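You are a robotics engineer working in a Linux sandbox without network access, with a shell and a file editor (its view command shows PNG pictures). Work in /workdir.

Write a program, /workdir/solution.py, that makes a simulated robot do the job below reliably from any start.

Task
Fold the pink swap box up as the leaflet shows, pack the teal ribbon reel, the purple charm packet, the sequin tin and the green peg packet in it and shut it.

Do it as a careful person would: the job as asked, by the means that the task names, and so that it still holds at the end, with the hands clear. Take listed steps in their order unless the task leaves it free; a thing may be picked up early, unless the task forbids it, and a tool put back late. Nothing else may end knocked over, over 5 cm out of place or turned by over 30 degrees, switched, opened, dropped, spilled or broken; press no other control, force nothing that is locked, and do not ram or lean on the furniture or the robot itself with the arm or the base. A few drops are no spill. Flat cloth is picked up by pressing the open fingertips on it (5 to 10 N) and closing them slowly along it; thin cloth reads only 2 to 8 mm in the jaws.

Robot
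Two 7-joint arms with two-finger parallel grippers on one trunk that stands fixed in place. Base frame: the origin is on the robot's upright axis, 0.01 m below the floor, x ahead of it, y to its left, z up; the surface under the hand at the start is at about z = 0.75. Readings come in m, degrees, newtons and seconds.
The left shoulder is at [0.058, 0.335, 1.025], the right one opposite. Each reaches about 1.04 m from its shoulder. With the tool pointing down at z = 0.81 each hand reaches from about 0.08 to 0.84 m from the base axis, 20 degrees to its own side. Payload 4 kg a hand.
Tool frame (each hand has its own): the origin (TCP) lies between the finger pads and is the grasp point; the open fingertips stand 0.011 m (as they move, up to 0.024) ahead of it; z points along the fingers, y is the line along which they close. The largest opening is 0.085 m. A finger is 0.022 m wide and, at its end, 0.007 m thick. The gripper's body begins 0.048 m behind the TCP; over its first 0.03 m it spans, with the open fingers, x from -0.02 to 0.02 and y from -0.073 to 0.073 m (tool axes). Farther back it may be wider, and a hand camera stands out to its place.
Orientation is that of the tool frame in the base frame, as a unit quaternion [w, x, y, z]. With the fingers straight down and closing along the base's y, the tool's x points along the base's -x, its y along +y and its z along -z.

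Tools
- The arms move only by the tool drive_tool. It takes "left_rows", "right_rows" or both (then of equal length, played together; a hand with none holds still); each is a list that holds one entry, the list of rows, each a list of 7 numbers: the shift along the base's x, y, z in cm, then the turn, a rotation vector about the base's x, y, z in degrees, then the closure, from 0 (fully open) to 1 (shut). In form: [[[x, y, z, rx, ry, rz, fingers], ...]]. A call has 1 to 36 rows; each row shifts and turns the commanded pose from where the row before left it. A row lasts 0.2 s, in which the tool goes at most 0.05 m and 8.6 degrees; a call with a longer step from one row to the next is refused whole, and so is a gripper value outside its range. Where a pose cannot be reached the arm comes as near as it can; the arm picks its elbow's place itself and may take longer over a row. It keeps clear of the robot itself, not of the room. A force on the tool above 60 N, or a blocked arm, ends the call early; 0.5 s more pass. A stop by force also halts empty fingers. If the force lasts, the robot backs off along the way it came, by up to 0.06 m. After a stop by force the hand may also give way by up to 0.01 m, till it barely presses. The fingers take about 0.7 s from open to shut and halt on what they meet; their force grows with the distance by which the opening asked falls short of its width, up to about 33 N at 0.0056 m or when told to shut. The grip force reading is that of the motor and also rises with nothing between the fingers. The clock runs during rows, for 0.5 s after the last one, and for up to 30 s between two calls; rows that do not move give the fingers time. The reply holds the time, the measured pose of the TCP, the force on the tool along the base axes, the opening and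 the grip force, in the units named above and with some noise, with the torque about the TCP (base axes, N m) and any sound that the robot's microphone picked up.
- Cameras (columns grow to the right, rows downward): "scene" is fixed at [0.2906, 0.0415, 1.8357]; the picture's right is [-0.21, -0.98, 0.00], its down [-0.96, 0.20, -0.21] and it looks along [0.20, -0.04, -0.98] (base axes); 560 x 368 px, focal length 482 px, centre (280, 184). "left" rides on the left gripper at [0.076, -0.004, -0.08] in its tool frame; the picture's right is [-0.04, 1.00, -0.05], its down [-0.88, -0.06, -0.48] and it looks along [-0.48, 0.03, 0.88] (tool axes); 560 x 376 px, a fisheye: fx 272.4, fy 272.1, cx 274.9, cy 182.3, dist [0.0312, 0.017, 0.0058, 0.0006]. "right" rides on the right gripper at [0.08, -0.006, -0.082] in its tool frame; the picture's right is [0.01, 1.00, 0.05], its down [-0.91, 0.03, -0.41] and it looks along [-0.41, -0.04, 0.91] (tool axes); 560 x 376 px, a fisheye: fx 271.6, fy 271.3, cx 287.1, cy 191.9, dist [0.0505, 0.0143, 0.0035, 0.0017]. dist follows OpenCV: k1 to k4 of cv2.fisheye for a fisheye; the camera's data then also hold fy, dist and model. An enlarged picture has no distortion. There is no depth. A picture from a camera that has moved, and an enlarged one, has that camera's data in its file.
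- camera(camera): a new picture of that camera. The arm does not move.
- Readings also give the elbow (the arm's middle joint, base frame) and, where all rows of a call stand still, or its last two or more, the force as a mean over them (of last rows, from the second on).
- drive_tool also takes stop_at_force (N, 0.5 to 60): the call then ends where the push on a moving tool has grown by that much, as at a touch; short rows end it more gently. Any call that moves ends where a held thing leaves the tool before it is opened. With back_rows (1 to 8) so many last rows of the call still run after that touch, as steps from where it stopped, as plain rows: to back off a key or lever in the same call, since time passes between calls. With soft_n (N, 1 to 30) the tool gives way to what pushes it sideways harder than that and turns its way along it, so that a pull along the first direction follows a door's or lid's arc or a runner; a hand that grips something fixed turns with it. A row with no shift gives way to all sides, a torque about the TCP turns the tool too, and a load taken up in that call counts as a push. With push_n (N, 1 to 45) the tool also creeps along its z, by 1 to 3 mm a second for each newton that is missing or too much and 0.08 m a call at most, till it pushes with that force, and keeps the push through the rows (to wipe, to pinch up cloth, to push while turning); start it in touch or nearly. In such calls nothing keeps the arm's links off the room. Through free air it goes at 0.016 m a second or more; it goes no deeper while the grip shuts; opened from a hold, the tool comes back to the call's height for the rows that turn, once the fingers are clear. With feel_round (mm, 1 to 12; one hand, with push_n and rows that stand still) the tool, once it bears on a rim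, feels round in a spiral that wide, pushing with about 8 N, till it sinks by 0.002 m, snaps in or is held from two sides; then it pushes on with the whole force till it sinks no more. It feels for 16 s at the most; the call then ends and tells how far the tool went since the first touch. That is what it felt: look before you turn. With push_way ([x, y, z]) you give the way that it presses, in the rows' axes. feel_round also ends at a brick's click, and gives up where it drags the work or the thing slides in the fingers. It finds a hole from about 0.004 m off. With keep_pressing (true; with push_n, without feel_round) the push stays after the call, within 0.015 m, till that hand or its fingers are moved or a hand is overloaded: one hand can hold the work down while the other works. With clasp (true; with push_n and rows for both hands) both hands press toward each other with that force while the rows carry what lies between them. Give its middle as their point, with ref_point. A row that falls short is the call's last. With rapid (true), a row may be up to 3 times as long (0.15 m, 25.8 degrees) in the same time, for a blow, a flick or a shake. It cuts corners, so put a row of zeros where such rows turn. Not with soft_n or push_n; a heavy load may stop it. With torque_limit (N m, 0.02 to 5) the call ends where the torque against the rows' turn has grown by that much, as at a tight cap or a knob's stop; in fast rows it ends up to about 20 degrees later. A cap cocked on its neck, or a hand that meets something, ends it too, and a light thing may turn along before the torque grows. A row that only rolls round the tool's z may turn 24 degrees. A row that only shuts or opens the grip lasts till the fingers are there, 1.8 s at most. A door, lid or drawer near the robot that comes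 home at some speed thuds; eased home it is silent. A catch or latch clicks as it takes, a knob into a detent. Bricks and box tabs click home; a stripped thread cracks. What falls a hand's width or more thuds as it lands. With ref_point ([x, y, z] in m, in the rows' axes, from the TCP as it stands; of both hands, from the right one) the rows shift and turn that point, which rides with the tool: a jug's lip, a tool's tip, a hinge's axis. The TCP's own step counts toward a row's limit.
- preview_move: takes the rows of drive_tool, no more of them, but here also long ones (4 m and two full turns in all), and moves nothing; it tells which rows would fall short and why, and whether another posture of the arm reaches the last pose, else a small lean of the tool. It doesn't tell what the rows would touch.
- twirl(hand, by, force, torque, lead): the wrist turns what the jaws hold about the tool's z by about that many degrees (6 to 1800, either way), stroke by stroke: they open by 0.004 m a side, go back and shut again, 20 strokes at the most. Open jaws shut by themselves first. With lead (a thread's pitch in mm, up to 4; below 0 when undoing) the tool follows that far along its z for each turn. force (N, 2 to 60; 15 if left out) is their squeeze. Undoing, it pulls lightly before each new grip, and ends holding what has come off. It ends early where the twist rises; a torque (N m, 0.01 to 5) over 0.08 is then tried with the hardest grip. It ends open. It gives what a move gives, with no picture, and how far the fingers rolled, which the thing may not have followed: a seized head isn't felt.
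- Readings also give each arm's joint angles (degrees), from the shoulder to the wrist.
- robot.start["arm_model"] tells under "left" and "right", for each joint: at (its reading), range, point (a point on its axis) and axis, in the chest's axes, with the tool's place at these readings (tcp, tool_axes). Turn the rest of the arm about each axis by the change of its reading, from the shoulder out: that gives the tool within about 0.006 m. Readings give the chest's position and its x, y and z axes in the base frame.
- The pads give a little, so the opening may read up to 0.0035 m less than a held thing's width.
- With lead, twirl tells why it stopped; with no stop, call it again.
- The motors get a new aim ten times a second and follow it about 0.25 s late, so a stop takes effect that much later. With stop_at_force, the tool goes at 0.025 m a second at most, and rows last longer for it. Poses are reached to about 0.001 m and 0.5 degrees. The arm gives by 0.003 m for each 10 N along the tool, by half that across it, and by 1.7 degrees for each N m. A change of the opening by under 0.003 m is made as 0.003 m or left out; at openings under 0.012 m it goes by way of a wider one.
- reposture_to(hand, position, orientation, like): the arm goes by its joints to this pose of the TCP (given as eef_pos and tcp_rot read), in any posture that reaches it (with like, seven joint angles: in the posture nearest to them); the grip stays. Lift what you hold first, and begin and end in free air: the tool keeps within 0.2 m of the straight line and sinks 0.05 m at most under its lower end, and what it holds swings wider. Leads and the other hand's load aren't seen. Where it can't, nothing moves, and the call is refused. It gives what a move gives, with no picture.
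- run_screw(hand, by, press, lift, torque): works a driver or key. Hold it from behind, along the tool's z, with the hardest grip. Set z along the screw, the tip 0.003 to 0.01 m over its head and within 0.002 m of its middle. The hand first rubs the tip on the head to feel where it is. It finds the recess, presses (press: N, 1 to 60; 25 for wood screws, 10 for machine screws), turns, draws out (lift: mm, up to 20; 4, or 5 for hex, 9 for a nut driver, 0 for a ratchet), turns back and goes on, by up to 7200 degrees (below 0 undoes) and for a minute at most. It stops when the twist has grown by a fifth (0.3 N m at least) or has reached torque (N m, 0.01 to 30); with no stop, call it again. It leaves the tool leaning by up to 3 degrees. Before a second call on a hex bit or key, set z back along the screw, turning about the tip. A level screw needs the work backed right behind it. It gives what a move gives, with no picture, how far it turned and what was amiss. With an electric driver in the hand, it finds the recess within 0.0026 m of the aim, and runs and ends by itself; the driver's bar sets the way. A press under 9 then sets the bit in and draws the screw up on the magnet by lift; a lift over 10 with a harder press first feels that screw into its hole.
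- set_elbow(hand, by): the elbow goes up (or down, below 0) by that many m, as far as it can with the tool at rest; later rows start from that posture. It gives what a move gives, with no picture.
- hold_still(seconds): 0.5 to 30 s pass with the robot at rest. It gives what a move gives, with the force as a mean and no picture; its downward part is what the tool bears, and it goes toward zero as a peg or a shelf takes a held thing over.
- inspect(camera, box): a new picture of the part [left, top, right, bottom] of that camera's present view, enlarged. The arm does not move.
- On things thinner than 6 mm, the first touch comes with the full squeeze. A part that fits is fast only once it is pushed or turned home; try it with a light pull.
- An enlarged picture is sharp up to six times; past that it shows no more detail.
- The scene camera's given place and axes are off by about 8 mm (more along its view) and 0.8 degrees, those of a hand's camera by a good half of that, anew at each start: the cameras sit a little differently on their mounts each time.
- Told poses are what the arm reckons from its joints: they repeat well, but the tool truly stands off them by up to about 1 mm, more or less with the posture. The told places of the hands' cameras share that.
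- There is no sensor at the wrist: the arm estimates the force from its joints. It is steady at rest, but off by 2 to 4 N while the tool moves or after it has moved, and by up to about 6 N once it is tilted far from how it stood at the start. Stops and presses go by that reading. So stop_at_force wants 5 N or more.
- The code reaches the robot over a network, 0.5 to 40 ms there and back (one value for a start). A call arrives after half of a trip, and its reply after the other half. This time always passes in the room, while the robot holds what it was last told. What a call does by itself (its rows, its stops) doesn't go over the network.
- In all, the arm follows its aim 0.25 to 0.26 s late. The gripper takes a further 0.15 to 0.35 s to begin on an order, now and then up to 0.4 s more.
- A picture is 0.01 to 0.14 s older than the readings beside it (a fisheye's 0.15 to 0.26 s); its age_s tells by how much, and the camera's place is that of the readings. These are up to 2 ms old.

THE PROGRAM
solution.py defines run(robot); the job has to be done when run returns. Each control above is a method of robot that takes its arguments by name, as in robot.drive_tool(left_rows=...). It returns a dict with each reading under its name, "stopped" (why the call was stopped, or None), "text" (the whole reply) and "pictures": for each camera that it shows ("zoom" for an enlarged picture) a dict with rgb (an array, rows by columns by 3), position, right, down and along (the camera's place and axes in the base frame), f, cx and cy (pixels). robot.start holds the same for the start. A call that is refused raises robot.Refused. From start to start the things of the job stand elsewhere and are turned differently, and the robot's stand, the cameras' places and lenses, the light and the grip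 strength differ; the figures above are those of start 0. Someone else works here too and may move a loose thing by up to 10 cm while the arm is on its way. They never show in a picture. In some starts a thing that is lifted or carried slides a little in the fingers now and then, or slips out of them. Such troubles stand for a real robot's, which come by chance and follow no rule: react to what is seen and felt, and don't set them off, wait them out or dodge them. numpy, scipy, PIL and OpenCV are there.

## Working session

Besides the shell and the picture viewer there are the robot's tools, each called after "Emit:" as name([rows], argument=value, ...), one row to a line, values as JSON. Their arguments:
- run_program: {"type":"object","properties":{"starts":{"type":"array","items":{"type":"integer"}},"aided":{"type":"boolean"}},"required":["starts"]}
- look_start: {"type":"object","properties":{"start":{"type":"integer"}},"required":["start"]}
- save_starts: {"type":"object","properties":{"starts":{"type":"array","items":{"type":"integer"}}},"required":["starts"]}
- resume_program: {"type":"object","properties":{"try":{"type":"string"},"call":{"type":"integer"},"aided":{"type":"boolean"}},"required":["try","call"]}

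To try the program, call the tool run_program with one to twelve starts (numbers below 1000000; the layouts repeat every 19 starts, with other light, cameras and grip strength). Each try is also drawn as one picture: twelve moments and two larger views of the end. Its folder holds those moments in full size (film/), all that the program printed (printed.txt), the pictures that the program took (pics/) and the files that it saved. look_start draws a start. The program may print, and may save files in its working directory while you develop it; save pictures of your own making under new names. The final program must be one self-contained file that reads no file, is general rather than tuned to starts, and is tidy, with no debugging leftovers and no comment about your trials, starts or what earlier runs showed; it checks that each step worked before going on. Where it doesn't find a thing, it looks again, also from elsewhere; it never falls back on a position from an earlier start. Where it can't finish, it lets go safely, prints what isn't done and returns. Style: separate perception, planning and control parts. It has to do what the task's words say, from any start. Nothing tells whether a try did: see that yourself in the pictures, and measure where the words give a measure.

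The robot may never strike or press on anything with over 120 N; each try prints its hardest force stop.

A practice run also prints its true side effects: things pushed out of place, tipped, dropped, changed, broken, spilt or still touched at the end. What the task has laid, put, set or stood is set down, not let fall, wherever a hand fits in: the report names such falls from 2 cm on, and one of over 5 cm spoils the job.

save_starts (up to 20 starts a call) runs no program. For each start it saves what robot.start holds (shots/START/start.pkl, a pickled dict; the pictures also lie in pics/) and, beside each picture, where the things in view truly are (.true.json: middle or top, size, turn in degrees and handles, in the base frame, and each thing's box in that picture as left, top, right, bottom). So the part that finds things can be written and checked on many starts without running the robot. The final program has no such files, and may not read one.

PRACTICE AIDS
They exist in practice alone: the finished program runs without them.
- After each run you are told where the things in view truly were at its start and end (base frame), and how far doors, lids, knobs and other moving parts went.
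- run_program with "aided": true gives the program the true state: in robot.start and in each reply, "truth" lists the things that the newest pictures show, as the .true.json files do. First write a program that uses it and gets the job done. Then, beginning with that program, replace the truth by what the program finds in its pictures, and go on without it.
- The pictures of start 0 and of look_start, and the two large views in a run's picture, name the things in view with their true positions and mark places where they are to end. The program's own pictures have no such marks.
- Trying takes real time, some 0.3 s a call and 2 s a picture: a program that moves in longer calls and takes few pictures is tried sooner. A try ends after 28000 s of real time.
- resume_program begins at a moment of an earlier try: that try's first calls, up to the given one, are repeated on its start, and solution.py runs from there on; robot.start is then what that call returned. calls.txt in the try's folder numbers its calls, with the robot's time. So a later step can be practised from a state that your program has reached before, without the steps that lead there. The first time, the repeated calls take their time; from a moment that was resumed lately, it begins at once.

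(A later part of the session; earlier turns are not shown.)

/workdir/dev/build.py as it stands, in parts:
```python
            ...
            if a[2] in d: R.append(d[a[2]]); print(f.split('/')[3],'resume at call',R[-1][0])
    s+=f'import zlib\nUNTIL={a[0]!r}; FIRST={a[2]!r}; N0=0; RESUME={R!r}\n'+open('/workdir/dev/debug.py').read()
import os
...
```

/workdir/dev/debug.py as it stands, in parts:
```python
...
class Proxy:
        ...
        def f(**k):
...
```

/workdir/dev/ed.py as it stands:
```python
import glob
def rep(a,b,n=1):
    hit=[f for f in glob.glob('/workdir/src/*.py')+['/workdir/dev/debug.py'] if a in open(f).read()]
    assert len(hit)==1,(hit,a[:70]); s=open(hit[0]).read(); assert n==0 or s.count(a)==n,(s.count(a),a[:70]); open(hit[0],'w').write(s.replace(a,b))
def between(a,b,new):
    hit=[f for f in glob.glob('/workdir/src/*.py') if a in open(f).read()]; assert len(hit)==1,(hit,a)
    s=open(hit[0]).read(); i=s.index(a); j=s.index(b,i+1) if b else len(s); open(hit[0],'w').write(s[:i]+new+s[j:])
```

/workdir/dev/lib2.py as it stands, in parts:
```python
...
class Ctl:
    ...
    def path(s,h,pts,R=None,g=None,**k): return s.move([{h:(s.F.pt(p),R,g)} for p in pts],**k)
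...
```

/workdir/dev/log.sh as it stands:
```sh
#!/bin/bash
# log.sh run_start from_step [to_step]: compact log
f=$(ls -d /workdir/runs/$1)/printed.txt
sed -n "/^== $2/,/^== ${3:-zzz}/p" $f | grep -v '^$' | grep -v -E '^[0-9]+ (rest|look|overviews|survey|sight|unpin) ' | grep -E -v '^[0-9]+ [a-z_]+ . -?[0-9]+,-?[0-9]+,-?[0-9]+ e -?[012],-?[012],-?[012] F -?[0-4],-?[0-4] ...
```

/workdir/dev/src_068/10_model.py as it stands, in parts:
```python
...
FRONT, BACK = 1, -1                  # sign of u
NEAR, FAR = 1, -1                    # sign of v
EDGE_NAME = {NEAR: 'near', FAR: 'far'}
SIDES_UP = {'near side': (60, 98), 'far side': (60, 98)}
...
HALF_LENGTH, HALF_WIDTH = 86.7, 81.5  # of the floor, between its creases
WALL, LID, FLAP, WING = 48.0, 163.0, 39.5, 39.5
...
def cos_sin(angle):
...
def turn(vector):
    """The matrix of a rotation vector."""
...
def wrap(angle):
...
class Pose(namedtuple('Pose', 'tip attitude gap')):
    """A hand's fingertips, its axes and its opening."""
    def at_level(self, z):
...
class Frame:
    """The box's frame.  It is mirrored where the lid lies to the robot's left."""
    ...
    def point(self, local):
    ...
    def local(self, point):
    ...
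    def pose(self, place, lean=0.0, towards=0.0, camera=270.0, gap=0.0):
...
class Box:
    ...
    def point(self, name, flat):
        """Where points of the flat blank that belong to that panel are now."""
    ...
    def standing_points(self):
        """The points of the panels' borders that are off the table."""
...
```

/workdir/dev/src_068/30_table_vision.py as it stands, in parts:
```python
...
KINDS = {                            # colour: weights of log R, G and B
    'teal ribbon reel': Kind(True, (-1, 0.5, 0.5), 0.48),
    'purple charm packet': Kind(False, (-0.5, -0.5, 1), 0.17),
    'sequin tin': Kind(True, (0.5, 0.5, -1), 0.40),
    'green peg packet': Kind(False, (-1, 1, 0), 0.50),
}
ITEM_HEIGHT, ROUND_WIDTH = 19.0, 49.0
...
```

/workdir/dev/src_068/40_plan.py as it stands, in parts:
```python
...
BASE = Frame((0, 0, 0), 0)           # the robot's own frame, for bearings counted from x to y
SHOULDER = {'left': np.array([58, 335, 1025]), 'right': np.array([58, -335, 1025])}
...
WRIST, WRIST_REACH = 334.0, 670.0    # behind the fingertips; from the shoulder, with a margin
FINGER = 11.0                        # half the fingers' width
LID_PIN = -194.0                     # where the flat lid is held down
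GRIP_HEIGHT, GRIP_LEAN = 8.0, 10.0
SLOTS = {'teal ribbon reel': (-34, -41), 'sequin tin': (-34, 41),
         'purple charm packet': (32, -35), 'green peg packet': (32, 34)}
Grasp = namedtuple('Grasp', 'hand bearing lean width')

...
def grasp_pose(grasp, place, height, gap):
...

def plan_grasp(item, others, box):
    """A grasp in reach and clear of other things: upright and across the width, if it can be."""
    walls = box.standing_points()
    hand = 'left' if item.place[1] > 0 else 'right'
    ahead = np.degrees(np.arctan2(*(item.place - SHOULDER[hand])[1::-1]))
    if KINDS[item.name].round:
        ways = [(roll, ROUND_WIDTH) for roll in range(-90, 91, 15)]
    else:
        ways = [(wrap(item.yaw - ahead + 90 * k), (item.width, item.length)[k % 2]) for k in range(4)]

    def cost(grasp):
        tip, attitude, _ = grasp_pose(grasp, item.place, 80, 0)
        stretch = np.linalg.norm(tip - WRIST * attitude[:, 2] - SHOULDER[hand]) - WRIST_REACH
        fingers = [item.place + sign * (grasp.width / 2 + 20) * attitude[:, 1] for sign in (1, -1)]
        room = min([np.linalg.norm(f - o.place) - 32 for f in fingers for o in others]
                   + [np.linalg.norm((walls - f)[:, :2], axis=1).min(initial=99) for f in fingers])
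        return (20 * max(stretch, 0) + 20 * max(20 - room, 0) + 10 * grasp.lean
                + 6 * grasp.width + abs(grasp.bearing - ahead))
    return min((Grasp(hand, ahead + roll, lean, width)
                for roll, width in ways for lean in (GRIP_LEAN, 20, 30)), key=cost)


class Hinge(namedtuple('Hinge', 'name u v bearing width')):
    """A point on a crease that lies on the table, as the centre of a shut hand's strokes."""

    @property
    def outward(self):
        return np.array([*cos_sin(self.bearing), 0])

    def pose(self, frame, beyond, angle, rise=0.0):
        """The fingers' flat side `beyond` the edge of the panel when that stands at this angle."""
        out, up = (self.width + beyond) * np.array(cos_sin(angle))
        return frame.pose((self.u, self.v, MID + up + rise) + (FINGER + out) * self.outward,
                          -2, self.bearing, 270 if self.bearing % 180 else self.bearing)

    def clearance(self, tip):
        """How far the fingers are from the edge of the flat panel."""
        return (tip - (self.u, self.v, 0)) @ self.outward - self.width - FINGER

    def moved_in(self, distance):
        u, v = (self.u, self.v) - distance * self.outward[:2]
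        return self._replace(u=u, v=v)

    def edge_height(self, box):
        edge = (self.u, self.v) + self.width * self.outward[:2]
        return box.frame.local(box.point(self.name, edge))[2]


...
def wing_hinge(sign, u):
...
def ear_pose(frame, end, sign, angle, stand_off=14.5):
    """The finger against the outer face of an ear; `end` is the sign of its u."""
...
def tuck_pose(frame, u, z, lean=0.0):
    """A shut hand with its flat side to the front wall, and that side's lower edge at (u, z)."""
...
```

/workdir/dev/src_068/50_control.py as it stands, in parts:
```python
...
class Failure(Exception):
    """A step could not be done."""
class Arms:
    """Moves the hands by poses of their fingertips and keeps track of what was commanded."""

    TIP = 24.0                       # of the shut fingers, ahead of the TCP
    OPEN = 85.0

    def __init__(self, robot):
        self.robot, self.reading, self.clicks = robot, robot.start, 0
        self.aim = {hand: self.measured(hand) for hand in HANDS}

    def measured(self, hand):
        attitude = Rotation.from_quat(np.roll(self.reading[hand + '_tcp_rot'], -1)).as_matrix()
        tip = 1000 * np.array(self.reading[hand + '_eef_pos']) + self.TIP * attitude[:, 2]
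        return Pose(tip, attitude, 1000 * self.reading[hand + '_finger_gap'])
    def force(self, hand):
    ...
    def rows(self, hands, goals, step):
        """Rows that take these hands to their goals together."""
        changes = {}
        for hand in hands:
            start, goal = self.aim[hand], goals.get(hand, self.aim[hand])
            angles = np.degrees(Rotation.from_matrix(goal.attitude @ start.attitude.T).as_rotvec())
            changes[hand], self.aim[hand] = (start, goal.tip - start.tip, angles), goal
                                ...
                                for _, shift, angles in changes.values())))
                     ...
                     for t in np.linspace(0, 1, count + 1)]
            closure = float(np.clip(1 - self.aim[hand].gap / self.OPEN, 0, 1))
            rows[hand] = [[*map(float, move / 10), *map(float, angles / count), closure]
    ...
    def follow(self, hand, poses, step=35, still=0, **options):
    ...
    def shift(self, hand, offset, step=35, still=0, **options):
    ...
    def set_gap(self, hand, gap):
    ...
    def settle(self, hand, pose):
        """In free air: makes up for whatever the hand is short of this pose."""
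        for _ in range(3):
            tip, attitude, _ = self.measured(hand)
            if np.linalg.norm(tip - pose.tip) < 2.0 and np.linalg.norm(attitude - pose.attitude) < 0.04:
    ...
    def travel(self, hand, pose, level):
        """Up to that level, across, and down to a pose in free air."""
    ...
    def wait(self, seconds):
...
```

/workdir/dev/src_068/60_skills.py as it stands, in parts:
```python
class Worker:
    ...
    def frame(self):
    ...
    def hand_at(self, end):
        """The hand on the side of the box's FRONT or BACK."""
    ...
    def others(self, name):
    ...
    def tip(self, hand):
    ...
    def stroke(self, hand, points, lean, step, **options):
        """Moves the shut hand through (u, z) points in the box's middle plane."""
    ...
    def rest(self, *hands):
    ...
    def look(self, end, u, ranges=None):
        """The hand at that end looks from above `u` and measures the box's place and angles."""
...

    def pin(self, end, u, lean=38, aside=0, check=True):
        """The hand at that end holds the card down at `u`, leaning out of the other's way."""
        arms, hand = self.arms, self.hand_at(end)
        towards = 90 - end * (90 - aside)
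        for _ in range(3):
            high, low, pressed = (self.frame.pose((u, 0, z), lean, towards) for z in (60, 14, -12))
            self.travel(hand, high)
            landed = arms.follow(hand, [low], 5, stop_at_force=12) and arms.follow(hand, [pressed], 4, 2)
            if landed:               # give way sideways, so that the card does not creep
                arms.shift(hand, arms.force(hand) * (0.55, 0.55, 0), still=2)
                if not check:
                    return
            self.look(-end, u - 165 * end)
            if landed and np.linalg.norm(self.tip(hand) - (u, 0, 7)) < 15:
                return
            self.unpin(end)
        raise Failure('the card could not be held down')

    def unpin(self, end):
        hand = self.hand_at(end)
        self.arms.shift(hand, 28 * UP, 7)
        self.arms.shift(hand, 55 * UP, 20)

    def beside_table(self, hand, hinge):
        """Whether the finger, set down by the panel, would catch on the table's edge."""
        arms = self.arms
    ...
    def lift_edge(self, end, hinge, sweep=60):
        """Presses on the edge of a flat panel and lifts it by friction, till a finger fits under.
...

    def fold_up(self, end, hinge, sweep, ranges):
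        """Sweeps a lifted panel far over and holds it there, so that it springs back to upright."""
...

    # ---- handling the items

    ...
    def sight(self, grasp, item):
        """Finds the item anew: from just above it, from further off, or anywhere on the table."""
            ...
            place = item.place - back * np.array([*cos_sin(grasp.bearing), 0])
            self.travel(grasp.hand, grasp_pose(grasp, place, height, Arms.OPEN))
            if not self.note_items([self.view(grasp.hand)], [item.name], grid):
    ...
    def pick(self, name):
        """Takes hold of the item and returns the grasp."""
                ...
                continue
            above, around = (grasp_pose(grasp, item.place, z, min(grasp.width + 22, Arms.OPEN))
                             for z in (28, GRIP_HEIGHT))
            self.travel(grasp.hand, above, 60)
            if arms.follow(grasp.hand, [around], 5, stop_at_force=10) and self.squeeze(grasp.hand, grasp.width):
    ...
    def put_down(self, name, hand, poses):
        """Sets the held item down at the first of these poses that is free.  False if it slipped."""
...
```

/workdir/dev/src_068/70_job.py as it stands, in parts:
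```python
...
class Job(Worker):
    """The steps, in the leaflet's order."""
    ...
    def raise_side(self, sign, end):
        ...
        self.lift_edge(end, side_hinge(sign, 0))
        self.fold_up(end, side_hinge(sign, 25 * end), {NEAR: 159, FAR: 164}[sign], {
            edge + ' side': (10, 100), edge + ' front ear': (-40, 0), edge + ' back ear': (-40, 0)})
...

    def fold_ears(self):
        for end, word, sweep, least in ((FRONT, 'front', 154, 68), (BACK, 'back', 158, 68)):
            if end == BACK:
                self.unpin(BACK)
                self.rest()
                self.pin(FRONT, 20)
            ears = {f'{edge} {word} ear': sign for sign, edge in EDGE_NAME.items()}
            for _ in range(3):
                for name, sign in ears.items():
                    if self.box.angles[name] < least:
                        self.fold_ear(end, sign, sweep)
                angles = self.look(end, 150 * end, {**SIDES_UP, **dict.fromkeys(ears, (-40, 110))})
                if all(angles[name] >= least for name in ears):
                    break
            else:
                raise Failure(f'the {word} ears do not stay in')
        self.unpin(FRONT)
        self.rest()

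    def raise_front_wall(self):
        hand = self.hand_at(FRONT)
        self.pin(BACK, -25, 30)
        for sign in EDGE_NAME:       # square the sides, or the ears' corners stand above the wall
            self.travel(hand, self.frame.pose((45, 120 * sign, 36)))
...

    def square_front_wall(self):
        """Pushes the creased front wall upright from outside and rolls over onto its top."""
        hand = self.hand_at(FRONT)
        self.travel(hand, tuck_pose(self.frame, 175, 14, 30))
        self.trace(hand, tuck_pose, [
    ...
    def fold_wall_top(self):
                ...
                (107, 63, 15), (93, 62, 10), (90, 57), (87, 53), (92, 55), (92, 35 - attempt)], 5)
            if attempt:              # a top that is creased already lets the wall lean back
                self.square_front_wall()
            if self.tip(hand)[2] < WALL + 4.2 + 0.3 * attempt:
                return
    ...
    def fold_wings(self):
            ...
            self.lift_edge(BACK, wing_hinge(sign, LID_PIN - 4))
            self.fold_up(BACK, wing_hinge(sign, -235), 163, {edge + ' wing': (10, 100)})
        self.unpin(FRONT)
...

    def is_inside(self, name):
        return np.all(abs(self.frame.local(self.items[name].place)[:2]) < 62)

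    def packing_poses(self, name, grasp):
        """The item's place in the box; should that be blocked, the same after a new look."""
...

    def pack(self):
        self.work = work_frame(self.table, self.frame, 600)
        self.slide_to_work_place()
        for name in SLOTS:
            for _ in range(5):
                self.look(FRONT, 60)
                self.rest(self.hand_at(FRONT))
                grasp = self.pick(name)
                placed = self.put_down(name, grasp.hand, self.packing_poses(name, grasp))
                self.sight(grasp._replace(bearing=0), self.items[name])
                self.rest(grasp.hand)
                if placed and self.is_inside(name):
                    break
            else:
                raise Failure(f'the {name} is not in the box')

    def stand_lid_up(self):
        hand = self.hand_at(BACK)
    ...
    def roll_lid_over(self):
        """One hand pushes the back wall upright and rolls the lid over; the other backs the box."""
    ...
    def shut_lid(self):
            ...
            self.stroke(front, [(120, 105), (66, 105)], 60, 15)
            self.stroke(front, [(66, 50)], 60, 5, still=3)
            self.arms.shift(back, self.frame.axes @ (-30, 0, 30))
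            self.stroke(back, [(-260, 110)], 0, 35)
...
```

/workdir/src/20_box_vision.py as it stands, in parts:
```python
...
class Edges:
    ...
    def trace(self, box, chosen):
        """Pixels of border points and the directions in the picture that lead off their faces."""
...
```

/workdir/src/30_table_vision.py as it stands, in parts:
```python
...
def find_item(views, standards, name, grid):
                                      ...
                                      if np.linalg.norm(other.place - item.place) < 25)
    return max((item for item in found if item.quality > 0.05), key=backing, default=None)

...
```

```bash
cd /workdir && cat > /tmp/e.py <<'E'
import sys; sys.path.insert(0,'/workdir/dev')
from ed import *
rep("item.quality > 0.05","item.quality > 0.15")
rep("""SLOTS = {'teal ribbon reel': (-34, -41), 'sequin tin': (-34, 41),
         'purple charm packet': (32, -35), 'green peg packet': (32, 34)}""",
"""SLOTS = {                            # clear of the wings, and of a finger between the round items
    'teal ribbon reel': (-34, -39), 'sequin tin': (-34, 41),
    'purple charm packet': (32, -33), 'green peg packet': (32, 35)}""")
between("    def pin(","    def unpin",'''    def pin(self, end, u, lean=38, aside=0, check=True):
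        """The hand at that end holds the card down at `u`, leaning out of the other's way."""
        arms, hand = self.arms, self.hand_at(end)
        towards = 90 - end * (90 - aside)
        for _ in range(3):
            high, low, pressed = (self.frame.pose((u, 0, z), lean, towards) for z in (60, 14, -12))
            self.travel(hand, high)
            landed = arms.follow(hand, [low], 5, stop_at_force=12) and arms.follow(hand, [pressed], 4, 2)
            if landed:
                self.ease_pin(end)
                if not check:
                    return
            self.look(-end, u - 165 * end)
            if landed and np.linalg.norm(self.tip(hand) - (u, 0, 5)) < 15:
                return
            self.unpin(end)
            u += 7 * end * (not landed)
        raise Failure('the card could not be held down')

    def ease_pin(self, end):
        """The holding hand gives way sideways, so that the card does not creep under it."""
        hand = self.hand_at(end)
        self.arms.shift(hand, self.arms.force(hand) * (0.55, 0.55, 0), still=2)

''')
between("    def fold_up","    # ---- handling",'''    def fold_up(self, end, hinge, sweep, least, ranges):
        """Sweeps a lifted panel far over and holds it there, so that it springs back to upright."""
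        hand = self.hand_at(end)
        for _ in range(3):
            self.travel(hand, hinge.pose(self.frame, 5, 0, 1))
            self.trace(hand, hinge.pose, [(-8, 0), *[(-11, a) for a in np.linspace(10, sweep, 17)]], 7)
            self.arms.wait(10)
            self.trace(hand, hinge.pose, [(-11, a) for a in np.linspace(sweep, 50, 7)], 12)
            self.ease_pin(-end)
            angle = self.look(end, hinge.u + end * 120, ranges)[hinge.name]
            if angle > least:
                return
            sweep = min(sweep + least + 9 - angle, 174)
        if angle < least - 7:
            raise Failure(f'the {hinge.name} does not stay up')

    def fold_ear(self, end, sign):
        hand, sweep = self.hand_at(end), 158
        ears = {s: f'{EDGE_NAME[s]} {END_NAME[end]} ear' for s in EDGE_NAME}
        ranges = {**SIDES_UP, **dict.fromkeys(ears.values(), (-40, 110))}
        for _ in range(3):
            self.travel(hand, ear_pose(self.frame, end, sign, -35, 30))
            self.trace(hand, ear_pose, [(end, sign, a) for a in np.linspace(-35, sweep, 19)], 8, still=5)
            self.trace(hand, ear_pose, [(end, sign, a) for a in np.linspace(sweep, 55, 8)], 12)
            angle = self.look(end, 150 * end, ranges)[ears[sign]]
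            if angle > 80:
                return
            sweep += 4
        if angle < 68:
            raise Failure(f'the {ears[sign]} does not stay in')

''')
rep("EDGE_NAME = {NEAR: 'near', FAR: 'far'}","END_NAME = {FRONT: 'front', BACK: 'back'}\nEDGE_NAME = {NEAR: 'near', FAR: 'far'}")
rep("{NEAR: 159, FAR: 164}[sign], {","{NEAR: 159, FAR: 164}[sign], 83, {")
rep("wing_hinge(sign, -235), 163, {","wing_hinge(sign, -235), {NEAR: 157, FAR: 160}[sign], 88, {")
between("    def fold_ears","        for _ in range(3):\n            self.lift_edge(FRONT",'''    def fold_ears(self):
        for sign in (NEAR, FAR):
            self.fold_ear(FRONT, sign)
        self.unpin(BACK)
        self.rest()
        self.pin(FRONT, 20)
        for sign in (NEAR, FAR):
            self.fold_ear(BACK, sign)
        self.unpin(FRONT)
        self.rest()

    def square_sides(self):
        """Nudges the sides upright.  If they lean out, the ears stand higher than the front wall."""
        hand = self.hand_at(FRONT)
        for sign in (NEAR, FAR):
            self.travel(hand, self.frame.pose((45, 120 * sign, 36)), 105)
            self.trace(hand, Frame.pose, [[(45, v * sign, 36)] for v in (89, 105)], 6)

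    def raise_front_wall(self):
        hand = self.hand_at(FRONT)
        self.pin(BACK, -25, 30)
        self.square_sides()
''')
rep("self.travel(hand, tuck_pose(self.frame, 175, 14, 30))","self.travel(hand, tuck_pose(self.frame, 175, 14, 30), height)")
rep("def square_front_wall(self):","def square_front_wall(self, height=70):")
rep("""            if attempt:              # a top that is creased already lets the wall lean back
                self.square_front_wall()
""","""            if attempt and self.tip(hand)[2] > WALL + 7:         # it lies on an ear's corner
                self.trace(hand, tuck_pose, [(92, 70), (175, 70)], 20)
                self.square_sides()
                self.square_front_wall(105)
            elif attempt:            # a top that is creased already lets the wall lean back
                self.square_front_wall()
""")
between("    def is_inside","    def packing_poses",'''    def misplacement(self, name):
        """How far the item lies from its slot, as a share of what does no harm."""
        return np.max(abs(self.frame.local(self.items[name].place)[:2] - SLOTS[name]) / (15, 5.5))

''')
between("        for name in SLOTS:\n","    def stand_lid_up",'''        for name in SLOTS:
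            for attempt in range(8):
                self.look(FRONT, 60)
                self.rest(self.hand_at(FRONT))
                grasp = self.pick(name)
                self.put_down(name, grasp.hand, self.packing_poses(name, grasp))
                self.sight(grasp._replace(bearing=0), self.items[name])
                self.rest(grasp.hand)
                if self.misplacement(name) < 1 + 0.1 * attempt:
                    break
            else:
                raise Failure(f'the {name} is not in its place in the box')

''')
rep("""            above, around = (grasp_pose(grasp, item.place, z, min(grasp.width + 22, Arms.OPEN))
                             for z in (28, GRIP_HEIGHT))
""","""            in_box = np.all(abs(self.frame.local(item.place)) < HALF_WIDTH)
            gap = min(grasp.width + (14 if in_box else 22), Arms.OPEN)
            above, around = (grasp_pose(grasp, item.place, z, gap) for z in (55 if in_box else 28, GRIP_HEIGHT))
""")
rep("            self.stroke(front, [(66, 50)], 60, 5, still=3)\n","            self.stroke(front, [(66, 50)], 60, 5, still=3, stop_at_force=30)\n")
E
python3 /tmp/e.py
cat > dev/x4.py <<'E'

# re-pack test: start at stand_lid_up's state, but run pack for the tin and the purple packet
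_pack=Job.pack
def stand_lid_up(self):
    for k in ('teal ribbon reel','green peg packet'): SLOTS.pop(k)
    _pack(self); Job.stand_lid_up(self)
STEPS=tuple((n,stand_lid_up if f.__name__=='stand_lid_up' else f) for n,f in STEPS)
E
python3 dev/build.py dev x && python3 dev/smoke.py 3 2>&1 | tail -5; python3 dev/build.py dev raise_back_wall 068_start26 fold_wall_top
```

```text
0 ok
1 ok
2 ok
068_start26 resume at call 193
```

Emit:
resume_program(try="068_start26", call=193, aided=true)

```text
start 26: the program ran to its end; ended at 554 s after 53 calls; force stops 0; side effects: none; picture: runs/069_start26/film.png
truly, at the start (base frame, m): pink swap box middle [0.518, -0.134, 0.737], turned -175.0 degrees; teal ribbon reel middle [0.554, -0.576, 0.745], turned -37.0 degrees; pink swap box inside top [0.519, -0.136, 0.738], turned -175.0 degrees; purple charm packet middle [0.684, 0.081, 0.744], turned -19.0 degrees; sequin tin middle [0.46, -0.522, 0.745], turned 178.0 degrees; green peg packet middle [0.573, 0.115, 0.745], turned 162.0 degrees; pink swap box inner wall middle [0.504, 0.031, 0.737], turned to 0.0 degrees (shut 90.0, open 0.0); pink swap box wall top middle [0.506, 0.004, 0.737], turned to -0.0 degrees (shut 90.0, open 0.0); pink swap box front wall middle [0.509, -0.024, 0.737], turned to -0.0 degrees (shut 90.0, open 0.0); pink swap box right front ear middle [0.403, -0.031, 0.737], turned to -0.0 degrees (shut 90.0, open 0.0); pink swap box left front ear middle [0.614, -0.013, 0.737], turned to -0.0 degrees (shut 90.0, open 0.0); pink swap box right side middle [0.413, -0.143, 0.737], turned to 0.0 degrees (shut 90.0, open 0.0); pink swap box lid flap middle [0.546, -0.45, 0.737], turned to 0.0 degrees (shut 90.0, open 0.0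); pink swap box right lid wing middle [0.442, -0.361, 0.737], turned to 0.0 degrees (shut 90.0, open 0.0); pink swap box left side middle [0.624, -0.125, 0.737], turned to 0.0 degrees (shut 90.0, open 0.0); pink swap box lid middle [0.537, -0.349, 0.737], turned to 0.0 degrees (shut 90.0, open 0.0)
truly, at the end (base frame, m): pink swap box middle [0.537, 0.041, 0.737], turned -177.0 degrees; teal ribbon reel middle [0.554, -0.576, 0.745], turned -37.0 degrees; pink swap box inside top [0.537, 0.04, 0.738], turned -177.0 degrees; purple charm packet middle [0.693, 0.376, 0.744], turned 0.0 degrees; sequin tin middle [0.38, -0.592, 0.745], turned -156.0 degrees; green peg packet middle [0.573, 0.404, 0.745], turned -180.0 degrees; pink swap box lid flap middle [0.554, -0.275, 0.737], turned to 0.0 degrees (shut 90.0, open 0.0); pink swap box right lid wing middle [0.453, -0.183, 0.737], turned to 0.0 degrees (shut 90.0, open 0.0); pink swap box wall top middle [0.532, 0.125, 0.785], turned to 86.9 degrees (shut 90.0, open 0.0); pink swap box lid middle [0.548, -0.175, 0.737], turned to -0.0 degrees (shut 90.0, open 0.0); pink swap box right front ear middle [0.481, 0.122, 0.76], turned to 89.6 degrees (shut 90.0, open 0.0); pink swap box front wall middle [0.532, 0.128, 0.761], turned to 89.4 degrees (shut 90.0, open 0.0); pink swap box inner wall middle [0.532, 0.121, 0.762], turned to 92.3 degrees (shut 90.0, open 0.0); pink swap box left lid wing middle [0.644, -0.173, 0.737], turned to 0.0 degrees (shut 90.0, open 0.0); pink swap box right back ear middle [0.487, -0.046, 0.76], turned to 87.6 degrees (shut 90.0, open 0.0); pink swap box right side middle [0.456, 0.037, 0.761], turned to 91.5 degrees (shut 90.0, open 0.0)
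truly, parts that move: pink swap box inner wall turns from 90 (shut) to 0 (open) degrees: 0 at the start, 0 to 109 on the way, 92.3 at the end; pink swap box wall top turns from 90 (shut) to 0 (open) degrees: -0 at the start, -0 to 89.7 on the way, 86.9 at the end; pink swap box front wall turns from 90 (shut) to 0 (open) degrees: -0 at the start, -0 to 91.3 on the way, 89.4 at the end; pink swap box right front ear turns from 90 (shut) to 0 (open) degrees: -0 at the start, -63.3 to 172 on the way, 89.6 at the end; pink swap box left front ear turns from 90 (shut) to 0 (open) degrees: -0 at the start, -47.8 to 135.4 on the way, 89.6 at the end; pink swap box right side turns from 90 (shut) to 0 (open) degrees: 0 at the start, 0 to 156 on the way, 91.5 at the end; pink swap box lid flap turns from 90 (shut) to 0 (open) degrees: 0 at the start, 0 to 0 on the way, 0 at the end; pink swap box right lid wing turns from 90 (shut) to 0 (open) degrees: 0 at the start, 0 to 0 on the way, 0 at the end
```

```bash
cd /workdir && dev/log.sh 069_start26 fold_wall_top | cut -c1-160; EXP=dev/x4.py python3 dev/build.py dev x 068_start51 stand_lid_up
```

```text
== fold_wall_top 193 t 422.4
194 fold_wall l 189,1,70 e 0,1,0 F -1,0,2  [1 3 1 y1] NBE=88 FBE=85 NS=92 FS=78 inner=25 NFE=93 FFE=72 front=38
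196 trace l 117,1,62 e 0,1,1 F 2,1,2  [1 3 1 y1] FS=75 inner=27 FFE=83 front=70 top=2
197 trace l 82,0,57 e 1,0,22 F 9,13,42  [1 3 1 y1] FS=78 inner=78 NFE=104 FFE=92 front=91 top=11
198 trace l 81,1,62 e 0,1,2 F 4,0,3  [1 3 1 y1] inner=65 top=9
199 trace l 78,0,57 e -3,0,23 F 4,12,40  [1 3 1 y1] inner=75 top=16
200 trace l 164,2,70 e 0,2,0 F 1,1,1  [1 2 1 y1] inner=41 NFE=93 FFE=78 front=51 top=3
206 trace l 45,-104,36 e 0,1,0 F -2,1,0  [1 2 1 y1] FS=90 FFE=87 front=48
209 trace l 99,1,44 e 0,1,-1 F 1,-1,1  [2 2 1 y1] FFE=90 front=89
210 trace l 81,-1,53 e 0,-1,17 F 7,7,30  [2 2 1 y1] inner=25 NFE=110 FFE=110 front=91 top=73
211 trace l 81,1,60 e 0,1,0 F 2,1,0  [2 2 1 y1] inner=44 NFE=93 FFE=89 front=80 top=47
212 trace l 81,1,50 e 0,1,17 F 4,11,34  [2 2 1 y1] inner=49 front=64 top=69
213 square_fr l 166,0,69 e 0,0,-1 F 0,0,2  [2 2 1 y1] inner=41 FFE=87 front=52 top=37
215 trace l 98,1,46 e 0,1,1 F 2,1,0  [2 2 1 y1] FFE=90 front=88
216 trace l 82,-1,51 e 1,-1,16 F 6,8,28  [2 2 1 y1] NFE=96 FFE=93 front=91 top=89
== lock_inner_wall 216 t 486.8
217 lock_inne r -23,2,4 e -1,-7,21 F -6,3,31  [2 2 1 y1] 
218 trace l 78,-2,51 e 7,-2,11 F 12,4,22  [2 2 1 y1] 
219 stroke_in   [2 2 1 y1] 
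220 trace l 55,-1,36 e -2,-1,3 F 1,1,5  [2 2 1 y1] inner=69 NFE=91 FFE=89 front=84 top=67
221 trace l 47,0,12 e -1,0,1 F 0,2,3  [2 2 1 y1] front=87 top=80
222 trace l 77,2,8 e -9,2,-1 F -11,1,-1  [9 2 1 y2] inner=109 front=90 top=71
223 trace l 77,1,4 e -9,1,7 F -8,3,13  [9 2 1 y2] inner=103 top=77
224 trace l 77,2,9 e -9,2,-4 F -9,0,-8  [9 3 1 y2] 
225 trace l 77,0,4 e -9,0,7 F -7,2,14  [9 3 1 y2] 
226 trace l 79,2,5 e -11,2,-4 F -14,0,-5  [11 3 1 y2] 
227 trace l 79,1,4 e -11,1,7 F -12,6,12  [11 3 1 y2] 
228 trace l 80,3,9 e -10,3,-4 F -14,1,-11  [12 4 1 y3] 
229 trace l 81,1,4 e -9,1,7 F -10,6,11  [12 4 1 y3] top=79
230 trace l 82,1,5 e -12,1,-4 F -16,-2,-6  [13 5 1 y3] 
231 trace l 82,1,4 e -12,1,7 F -13,5,11  [14 5 1 y3] inner=101
232 trace l 83,3,6 e -11,3,-6 F -16,1,-6  [15 5 1 y4] 
233 trace l 83,2,4 e -11,2,7 F -12,7,13  [15 5 1 y4] 
234 trace l 85,2,5 e -13,2,-4 F -18,-1,-5  [16 6 1 y4] 
   > heard: click, click
235 trace l 85,1,4 e -14,1,7 F -15,5,11  [16 6 1 y4] 
236 trace l 97,0,61 e 1,0,-1 F -2,1,0  [16 6 1 y4] inner=99
237 trace l 96,0,51 e -1,0,10 F 2,7,21  [16 6 1 y4] inner=92 top=87
242 LOOK fit 0.96 [0 0 1 y0] moved 15 NS 90/92 FS 92/90 front 94/89
END NBE=88 back=0 FBE=85 NS=92 FS=90 inner=92 NFE=90 FFE=90 front=89 top=87 flap=0 NW=0 lid=-0 FW=0
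068_start51 resume at call 447
```

Emit:
resume_program(try="068_start51", call=447, aided=true)

```text
start 51: the program ran to its end; ended at 1538 s after 447 calls; force stops 0; side effects: none; picture: runs/070_start51/film.png
truly, at the start (base frame, m): pink swap box middle [0.562, 0.046, 0.747], turned 16.0 degrees; teal ribbon reel middle [0.639, -0.229, 0.754], turned -65.0 degrees; pink swap box inside top [0.562, 0.047, 0.748], turned 16.0 degrees; purple charm packet middle [0.715, -0.443, 0.755], turned -29.0 degrees; sequin tin middle [0.695, 0.368, 0.755], turned -113.0 degrees; green peg packet middle [0.488, 0.444, 0.754], turned 50.0 degrees; pink swap box back wall middle [0.532, 0.153, 0.747], turned to -0.0 degrees (shut 90.0, open 0.0); pink swap box lid middle [0.504, 0.254, 0.747], turned to 0.0 degrees (shut 90.0, open 0.0); pink swap box left lid wing middle [0.411, 0.231, 0.747], turned to 0.0 degrees (shut 90.0, open 0.0); pink swap box left back ear middle [0.431, 0.124, 0.747], turned to 0.0 degrees (shut 90.0, open 0.0); pink swap box left front ear middle [0.491, -0.091, 0.747], turned to -0.0 degrees (shut 90.0, open 0.0); pink swap box right lid wing middle [0.595, 0.283, 0.747], turned to 0.0 degrees (shut 90.0, open 0.0); pink swap box right back ear middle [0.634, 0.18, 0.747], turned to 0.0 degrees (shut 90.0, open 0.0); pink swap box inner wall middle [0.606, -0.113, 0.747], turned to 0.0 degrees (shut 90.0, open 0.0); pink swap box wall top middle [0.599, -0.087, 0.747], turned to -0.0 degrees (shut 90.0, open 0.0); pink swap box lid flap middle [0.477, 0.351, 0.747], turned to 0.0 degrees (shut 90.0, open 0.0)
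truly, at the end (base frame, m): pink swap box middle [0.468, 0.055, 0.747], turned 90.0 degrees; teal ribbon reel middle [0.436, 0.099, 0.757], turned 21.0 degrees; pink swap box inside top [0.467, 0.055, 0.748], turned 90.0 degrees; purple charm packet middle [0.394, 0.48, 0.755], turned -180.0 degrees; sequin tin middle [0.435, 0.001, 0.758], turned -27.0 degrees; green peg packet middle [0.504, 0.02, 0.757], turned 90.0 degrees; pink swap box right side middle [0.469, 0.137, 0.771], turned to 89.9 degrees (shut 90.0, open 0.0); pink swap box right back ear middle [0.384, 0.11, 0.771], turned to 86.4 degrees (shut 90.0, open 0.0); pink swap box right lid wing middle [0.25, 0.131, 0.773], turned to 96.2 degrees (shut 90.0, open 0.0); pink swap box wall top middle [0.552, 0.055, 0.795], turned to 88.5 degrees (shut 90.0, open 0.0); pink swap box inner wall middle [0.548, 0.055, 0.772], turned to 90.6 degrees (shut 90.0, open 0.0); pink swap box front wall middle [0.555, 0.055, 0.771], turned to 89.4 degrees (shut 90.0, open 0.0); pink swap box back wall middle [0.358, 0.056, 0.749], turned to 4.4 degrees (shut 90.0, open 0.0); pink swap box left side middle [0.468, -0.026, 0.771], turned to 90.1 degrees (shut 90.0, open 0.0); pink swap box left back ear middle [0.383, 0.001, 0.771], turned to 85.8 degrees (shut 90.0, open 0.0); pink swap box lid middle [0.252, 0.056, 0.755], turned to -1.4 degrees (shut 90.0, open 0.0)
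truly, parts that move: pink swap box back wall turns from 90 (shut) to 0 (open) degrees: -0 at the start, -0.1 to 88.1 on the way, 4.4 at the end; pink swap box lid turns from 90 (shut) to 0 (open) degrees: 0 at the start, -1.4 to 0 on the way, -1.4 at the end; pink swap box left lid wing turns from 90 (shut) to 0 (open) degrees: 0 at the start, 0 to 164.3 on the way, 98.1 at the end; pink swap box left back ear turns from 90 (shut) to 0 (open) degrees: 0 at the start, -60.9 to 159.9 on the way, 85.8 at the end; pink swap box left front ear turns from 90 (shut) to 0 (open) degrees: -0 at the start, -61 to 166.9 on the way, 89.6 at the end; pink swap box right lid wing turns from 90 (shut) to 0 (open) degrees: 0 at the start, 0 to 161.3 on the way, 96.2 at the end; pink swap box right back ear turns from 90 (shut) to 0 (open) degrees: 0 at the start, -68.1 to 161.9 on the way, 86.4 at the end; pink swap box inner wall turns from 90 (shut) to 0 (open) degrees: 0 at the start, 0 to 109.4 on the way, 90.6 at the end
```

```bash
cd /workdir; dev/log.sh 070_start51 stand_lid_up | cut -c1-170 | head -90
```

```text
== stand_lid_up 447 t 908.9
449 LOOK fit 0.75 [-6 1 1 y-1] moved 6 
453 LOOK fit 0.84 [-1 1 1 y0] moved 5 
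458 ITEM sequin tin [424.   2.] q0.99 49x49 yaw 0 ([0.425, 0.001, 0.758], [0.052, 0.052, 0.019], 65.0, 0)
462 squeeze l -35,51,9 e 1,0,1 F 1,1,1 g54.9/25  [-4 -5 1 y2] 
463 carry l -36,52,66 e -1,1,0 F 0,-3,-3 g54.9/25  [-4 -2 48 y1 t8] 
464 carry l -34,41,66 e 0,0,0 F 1,-1,-3 g54.9/24  [-86 6 47 y89 t8] 
465 carry l -34,41,10 e 0,0,0 F 1,-3,-3 g54.9/24  [-89 6 1 y90] FW=98 NW=96
470 ITEM sequin tin [433.   1.] q0.99 49x49 yaw 0 ([0.435, 0.001, 0.758], [0.052, 0.052, 0.019], 153.0, 0)
474 LOOK fit 0.32 [6 10 1 y90] moved 94 
476 LOOK fit 0.30 [6 11 1 y90] moved 95 
478 LOOK fit 0.31 [6 10 1 y90] moved 95 
483 ITEM purple charm packet None ([0.502, 0.093, 0.758], [0.055, 0.037, 0.018], 90.0, 0)
485 ITEM purple charm packet None ([0.502, 0.093, 0.758], [0.055, 0.037, 0.018], 90.0, 0)
490 ITEM purple charm packet [502.  99.] q0.92 55x38 yaw 90 ([0.502, 0.093, 0.758], [0.055, 0.037, 0.018], 90.0, 0)
499 ITEM purple charm packet [502.  94.] q0.87 56x39 yaw 90 ([0.502, 0.093, 0.758], [0.055, 0.037, 0.018], 90.0, 0)
503 squeeze l -33,-25,8 e 0,-1,0 F 0,-1,2 g36.9/2  [6 10 1 y90] 
504 squeeze l -33,-24,8 e 0,0,0 F 0,0,2 g36.3/17  [6 10 1 y90] 
505 carry l -34,-24,66 e 0,0,0 F 0,-2,-2 g36.3/16  [6 10 1 y90] 
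506 carry l 33,-33,65 e 1,0,-1 F 1,-1,-1 g36.3/16  [6 10 1 y90] 
507 carry l 33,-33,26 e 1,0,17 F -1,1,-1 g36.3/17 STOP [6 10 1 y90] 
508 packing_p l 32,-33,56 e -1,1,-1 F 1,0,-2 g36.3/16  [6 10 1 y90] 
510 LOOK fit 0.41 [9 11 1 y90] moved 3 
512 LOOK fit 0.39 [6 10 1 y90] moved 1 
514 LOOK fit 0.41 [7 10 1 y90] moved 1 
517 carry l 34,-34,66 e 0,0,0 F 1,-1,-1 g36.3/16  [7 10 1 y90] 
518 carry l 31,-33,66 e -1,0,0 F 1,0,-1 g36.3/17  [7 10 1 y90] 
519 carry l 32,-33,26 e 0,0,17 F 0,0,1 g36.3/17 STOP [7 10 1 y90] 
520 packing_p l 31,-33,56 e -1,0,0 F -2,1,-2 g36.3/16  [7 10 1 y90] 
522 LOOK fit 0.45 [8 11 1 y90] moved 2 
524 LOOK fit 0.37 [7 10 1 y90] moved 1 
526 LOOK fit 0.41 [7 10 1 y90] moved 0 
529 carry l 32,-31,66 e 0,0,0 F 0,0,-2 g36.3/16  [8 11 1 y90] 
530 carry l -425,85,66 e 0,1,0 F 1,-1,0 g36.3/17  [8 11 1 y90] 
531 carry l -425,85,5 e 0,1,-1 F 1,-1,-2 g36.3/16  [8 11 1 y90] 
536 ITEM purple charm packet [395. 488.] q0.79 52x38 yaw 0 ([0.396, 0.488, 0.755], [0.055, 0.037, 0.018], 0.0, 0)
540 LOOK fit 0.35 [4 10 1 y90] moved 4 
542 LOOK fit 0.30 [5 11 1 y90] moved 3 
544 LOOK fit 0.29 [6 10 1 y90] moved 2 
549 ITEM purple charm packet [396. 488.] q0.87 54x38 yaw 0 ([0.396, 0.488, 0.755], [0.055, 0.037, 0.018], 0.0, 0)
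553 squeeze l -430,84,8 e 0,1,0 F -1,-1,0 g36.9/7  [4 10 1 y90] 
554 squeeze l -430,84,8 e 0,1,0 F -1,-1,0 g36.3/21  [4 10 1 y90] 
555 carry l -429,84,66 e 0,1,0 F 0,0,-1 g36.3/21  [4 10 1 y90] 
556 carry l 33,-32,66 e 1,1,0 F 1,-1,-2 g36.3/21  [4 10 1 y90] 
557 carry l 33,-33,33 e 1,0,24 F 0,-1,-1 g36.3/21 STOP [4 10 1 y90] 
558 packing_p l 32,-32,64 e 0,1,0 F 1,-1,-2 g36.3/20  [4 10 1 y90] 
560 LOOK fit 0.42 [7 11 1 y90] moved 3 
562 LOOK fit 0.42 [7 10 1 y90] moved 3 
564 LOOK fit 0.39 [7 9 1 y90] moved 4 
567 carry l 36,-32,65 e 0,0,-1 F -1,-1,-2 g36.3/21  [7 11 1 y90] 
568 carry l 32,-33,66 e 0,0,0 F -2,1,-1 g36.3/21  [7 11 1 y90] 
569 carry l 32,-33,33 e 0,0,24 F 0,-1,0 g36.3/21 STOP [7 11 1 y90] 
570 packing_p l 32,-33,64 e 0,1,0 F 0,0,-1 g36.3/21  [7 11 1 y90] 
572 LOOK fit 0.38 [9 10 1 y90] moved 3 
574 LOOK fit 0.43 [7 10 1 y90] moved 1 
576 LOOK fit 0.39 [7 10 1 y90] moved 1 
579 carry l 32,-34,66 e 0,1,0 F 1,-1,0 g36.3/21  [7 10 1 y90] 
   > stopped in row 14 (left hand): the held thing left the tool; the commanded pose is now the measured one
580 carry l -357,69,67 e 62,-16,1 F 2,0,-1 g29.1/0 STOP [7 10 1 y90] 
585 ITEM purple charm packet [422. 368.] q0.88 54x36 yaw 0 ([0.423, 0.369, 0.755], [0.055, 0.037, 0.018], 179.0, 0)
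589 LOOK fit 0.37 [4 10 1 y90] moved 3 
591 LOOK fit 0.31 [5 10 1 y90] moved 2 
593 LOOK fit 0.34 [6 10 1 y90] moved 1 
598 ITEM purple charm packet [421. 368.] q0.79 52x38 yaw 0 ([0.423, 0.369, 0.755], [0.055, 0.037, 0.018], 179.0, 0)
602 squeeze l -309,58,8 e 0,0,0 F 0,0,-1 g36.9/9  [4 10 1 y90] 
603 squeeze l -309,58,8 e 0,0,0 F 0,-1,-1 g36.3/21  [4 10 1 y90] 
604 carry l -309,58,66 e 0,0,0 F -1,-1,-3 g36.3/21  [4 10 1 y90] 
605 carry l 32,-34,65 e 0,-1,-1 F 0,-1,-2 g36.3/20  [4 10 1 y90] 
606 carry l 32,-33,29 e 0,0,19 F 0,-2,0 g36.3/20 STOP [4 10 1 y90] 
607 packing_p l 32,-33,58 e -1,0,0 F 0,-2,-2 g36.3/20  [4 10 1 y90] 
609 LOOK fit 0.44 [7 10 1 y90] moved 3 
611 LOOK fit 0.39 [6 10 1 y90] moved 2 
613 LOOK fit 0.45 [6 9 1 y90] moved 2 
616 carry l 34,-33,66 e -1,0,0 F 0,0,-2 g36.3/20  [6 9 1 y90] 
617 carry l 32,-32,66 e 0,1,0 F 0,0,-2 g36.3/21  [6 9 1 y90] 
618 carry l 32,-33,29 e 0,0,19 F 0,0,2 g36.3/20 STOP [6 9 1 y90] 
619 packing_p l 31,-33,59 e -1,0,0 F 2,-1,-1 g36.3/21  [6 9 1 y90] 
621 LOOK fit 0.43 [7 10 1 y90] moved 2 
623 LOOK fit 0.41 [7 10 1 y90] moved 1 
625 LOOK fit 0.41 [7 10 1 y90] moved 1 
628 carry l 33,-33,66 e 0,0,0 F 0,-1,-2 g36.3/20  [7 10 1 y90] 
629 carry l -426,84,66 e -1,2,0 F 2,0,0 g36.3/20  [7 10 1 y90] 
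630 carry l -426,83,8 e -1,1,1 F 0,0,5 g36.3/21  [7 10 1 y90] 
635 ITEM purple charm packet [397. 489.] q0.79 52x38 yaw 0 ([0.398, 0.489, 0.755], [0.055, 0.037, 0.018], 0.0, 0)
639 LOOK fit 0.33 [4 10 1 y90] moved 4 
641 LOOK fit 0.30 [5 11 1 y90] moved 3 
643 LOOK fit 0.29 [6 10 1 y90] moved 2 
648 ITEM purple charm packet [397. 489.] q0.79 52x38 yaw 0 ([0.398, 0.489, 0.755], [0.055, 0.037, 0.018], 0.0, 0)
652 squeeze l -430,82,8 e 0,0,0 F 0,-2,-2 g36.9/7  [4 10 1 y90] 
653 squeeze l -430,82,8 e 0,0,0 F -1,-2,-1 g36.3/21  [4 10 1 y90] 
```

```bash
cd /workdir; for d in runs/04[789]_* runs/05* runs/06[58]_*; do n=$(grep -c 'left the tool' $d/printed.txt); p=$(grep -c '^== pack' $d/printed.txt); [ $p -gt 0 ] && echo -n "$(basename $d):$n "; done; echo; grep -h -B2 -A1 'left the tool' runs/05*/printed.txt runs/06[58]_*/printed.txt runs/070*/printed.txt | grep -v '^--' | cut -c1-75 | paste - - - - | sed 's/ e [-0-9,]* F [-0-9,]*//g; s/\[[^]]*\]//g; s/(.* hand): the held thing left the tool[^\t]*//' | cut -c1-200
```

```text
047_start0:2 049_start8:2 052_start3:0 055_start1:0 055_start10:0 055_start15:0 055_start17:0 055_start2:0 055_start3:1 059_start11:0 065_start0:1 065_start12:1 065_start16:0 065_start18:0 065_start3:0 065_start4:0 065_start7:1 065_start8:0 068_start28:1 068_start33:0 068_start43:0 068_start44:0 068_start48:0 068_start51:3 068_start53:0 
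28 squeeze l 34,188,7 g49.6/18   	29 carry l 34,188,40 g49.6/18   	   > stopped in row 9 	30 carry l 252,250,39 g46.5/0 STOP  
388 squeeze r -539,104,8 g32.5/20   	389 carry r -539,104,66 g32.5/20   	   > stopped in row 4 	390 carry r -453,94,66 g25.7/0 STOP  
28 squeeze r 237,98,8 g49.2/20   	29 carry r 237,98,40 g49.2/20   	   > stopped in row 7 	30 carry r 376,-8,40 g46.4/0 STOP  
29 squeeze r -375,-149,8 g39.1/16   	30 carry r -375,-149,41 g39.1/16   	   > stopped in row 6 	31 carry r -431,-57,40 g34.8/0 STOP  
293 pick l 320,-188,8 g71.3/0   	294 squeeze l 320,-188,8 g47.6/32   	   > stopped in row 2 	295 carry l 319,-188,20 g46.1/0 STOP  
302 squeeze r -369,-260,8 g49.0/17   	303 carry r -369,-259,66 g49.0/18   	   > stopped in row 4 	304 carry r -292,-192,66 g45.6/0 STOP  
44 squeeze l 199,-185,8 g39.2/18   	45 carry l 199,-185,40 g39.2/18   	   > stopped in row 4 	46 carry l 303,-199,40 g35.3/0 STOP  
405 squeeze r -480,1,8 g33.7/18   	406 carry r -480,0,66 g33.7/18   	   > stopped in row 4 	407 carry r -387,7,66 g28.1/0 STOP  
329 squeeze l -401,-224,9 g51.5/20   	330 carry l -401,-223,67 g51.5/20   	   > stopped in row 3 	331 carry l -339,-177,67 g46.5/0 STOP  
350 pick l -373,-204,8 g71.3/0   	351 squeeze l -373,-204,8 g51.5/26   	   > stopped in row 5 	352 carry l -373,-203,67 g46.5/0 STOP  
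394 squeeze r 411,-234,8 g36.3/16   	395 carry r 411,-234,66 g36.3/17   	   > stopped in row 9 	396 carry r 203,-124,66 g32.5/0 STOP  
578 rest r 431,39,230   	579 carry l 32,-34,66 g36.3/21   	   > stopped in row 14 	580 carry l -357,69,67 g29.1/0 STOP  
```

```bash
cd /workdir && cat > /tmp/e.py <<'E'
import sys; sys.path.insert(0,'/workdir/dev')
from ed import *
rep("Grasp = namedtuple('Grasp', 'hand bearing lean width')","""WEDGED = -9.0                        # a grasp with less room would take a wall along
Grasp = namedtuple('Grasp', 'hand bearing lean width gap height room')""")
between("def plan_grasp","class Hinge",'''def item_outline(item):
    c, s = cos_sin(np.arange(0, 360, 10))
    scale = 2 if KINDS[item.name].round else 2 * np.maximum(abs(c), abs(s))
    return Frame(item.place, item.yaw).point(
        np.column_stack([item.length * c / scale, item.width * s / scale, 0 * c]))


def plan_grasp(item, others, box):
    """A grasp in reach and clear of other things: upright and across the width, if it can be."""
    beside = [other for other in others if np.linalg.norm(other.place - item.place) > 33]
    height = GRIP_HEIGHT + 14 * (len(beside) < len(others))      # it may lie on another one
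    obstacles = np.vstack([box.standing_points(), *map(item_outline, beside)]) - item.place
    hand = 'left' if item.place[1] > 0 else 'right'
    ahead = np.degrees(np.arctan2(*(item.place - SHOULDER[hand])[1::-1]))
    if KINDS[item.name].round:
        ways = [(roll, ROUND_WIDTH) for roll in range(-90, 91, 10)]
    else:
        ways = [(wrap(item.yaw - ahead + 90 * k), (item.width, item.length)[k % 2]) for k in range(4)]

    def room(bearing, gap):
        offsets = abs(obstacles @ BASE.attitude(camera=bearing))[:, :2] - (FINGER, gap / 2 + 13)
        return offsets.max(axis=1).min(initial=99)

    def cost(grasp):
        tip, attitude, _ = grasp_pose(grasp, item.place, 80, 0)
        stretch = np.linalg.norm(tip - WRIST * attitude[:, 2] - SHOULDER[hand]) - WRIST_REACH
        return (20 * max(stretch, 0) + np.interp(grasp.room, (-FINGER, 0, 15), (1500, 150, 0))
                + 10 * grasp.lean + 6 * grasp.width - 15 * (grasp.gap - grasp.width)
                + abs(grasp.bearing - ahead))
    return min((Grasp(hand, ahead + roll, lean, width, gap, height, room(ahead + roll, gap))
                for roll, width in ways for lean in (GRIP_LEAN, 20, 30)
                for gap in np.minimum(width + np.array([22, 16, 10]), WIDEST)), key=cost)


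''')
rep("FINGER = 11.0                        # half the fingers' width","FINGER, WIDEST = 11.0, 85.0          # half the fingers' width; their largest opening")
rep("    OPEN = 85.0\n","")
rep("self.aim[hand].gap / self.OPEN","self.aim[hand].gap / WIDEST")
between("            in_box = np.all","            self.travel(grasp.hand, above, 60)","""            if grasp.room < WEDGED:
                break
            above, around = (grasp_pose(grasp, item.place, z, grasp.gap)
                             for z in (56 if grasp.room < 10 else grasp.height + 20, grasp.height))
""")
rep("height, Arms.OPEN))","height, WIDEST))")
between("    def misplacement","    def packing_poses",'''    def is_packed(self, name, tolerance):
        """Whether the item lies in its slot, or else in the box where the fingers cannot shift it."""
        item = self.items[name]
        place = self.frame.local(item.place)[:2]
        return (np.all(abs(place - SLOTS[name]) < (2 * tolerance, tolerance))
                or (np.all(abs(place) < 66) and plan_grasp(item, self.others(name), self.box).room < WEDGED + 2))

''')
between("        for name in SLOTS:\n","    def stand_lid_up",'''        self.look_into_box()
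        for name in SLOTS:
            for tolerance in np.linspace(5.5, 10, 8):
                grasp = self.pick(name)
                self.put_down(name, grasp.hand, self.packing_poses(name, grasp))
                self.sight(grasp._replace(bearing=0), self.items[name])
                self.rest(grasp.hand)
                self.look_into_box()
                if self.is_packed(name, tolerance):
                    break
            else:
                raise Failure(f'the {name} is not in its place in the box')

''')
rep("    def pack(self):","""    def look_into_box(self):
        self.look(FRONT, 60)
        self.rest(self.hand_at(FRONT))

    def pack(self):""")
rep("""        for _ in range(3):
            self.roll_lid_over()""","""        for force in (28, 38, 50):
            self.roll_lid_over()""")
rep("still=3, stop_at_force=30)","still=3, stop_at_force=force)")
E
python3 /tmp/e.py; grep -n OPEN src/*; cat > dev/x5.py <<'E'

# forced drops over the box, once per listed place
DROPS=eval("""@DROPS@""")
_carry=Job.carry
def carry(self,name,hand,pose):
    if not DROPS.get(name): return _carry(self,name,hand,pose)
    a=self.arms; g=a.aim[hand].gap; lv=self.frame.origin[2]+66; u,v=DROPS[name].pop(0)
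    a.follow(hand,[a.aim[hand].at_level(lv)],12); a.follow(hand,[Pose(self.frame.point((u,v,66)),turn((0,0,12))@pose.attitude,g)],30,1)
    print('DROP',name,u,v); a.set_gap(hand,g+12)
    self.items[name]=self.items[name]._replace(place=a.measured(hand).at_level(self.frame.origin[2]).tip,yaw=np.degrees(np.arctan2(*a.aim[hand].attitude[1::-1,0])))
    a.aim[hand]=a.aim[hand]._replace(gap=a.measured(hand).gap+1)
    return False
Job.carry=carry
E
sed "s/@DROPS@/{'teal ribbon reel':[(-200,-45),(40,-50)],'sequin tin':[(-52,52)],'purple charm packet':[(-30,-25)],'green peg packet':[(75,30)]}/" dev/x5.py > /tmp/x.py; python3 dev/build.py dev x && python3 dev/smoke.py 3 2>&1 | tail -5;  EXP=/tmp/x.py python3 dev/build.py dev x 068_start48 pack
```

```text
0 ok
1 ok
2 ok
068_start48 resume at call 268
```

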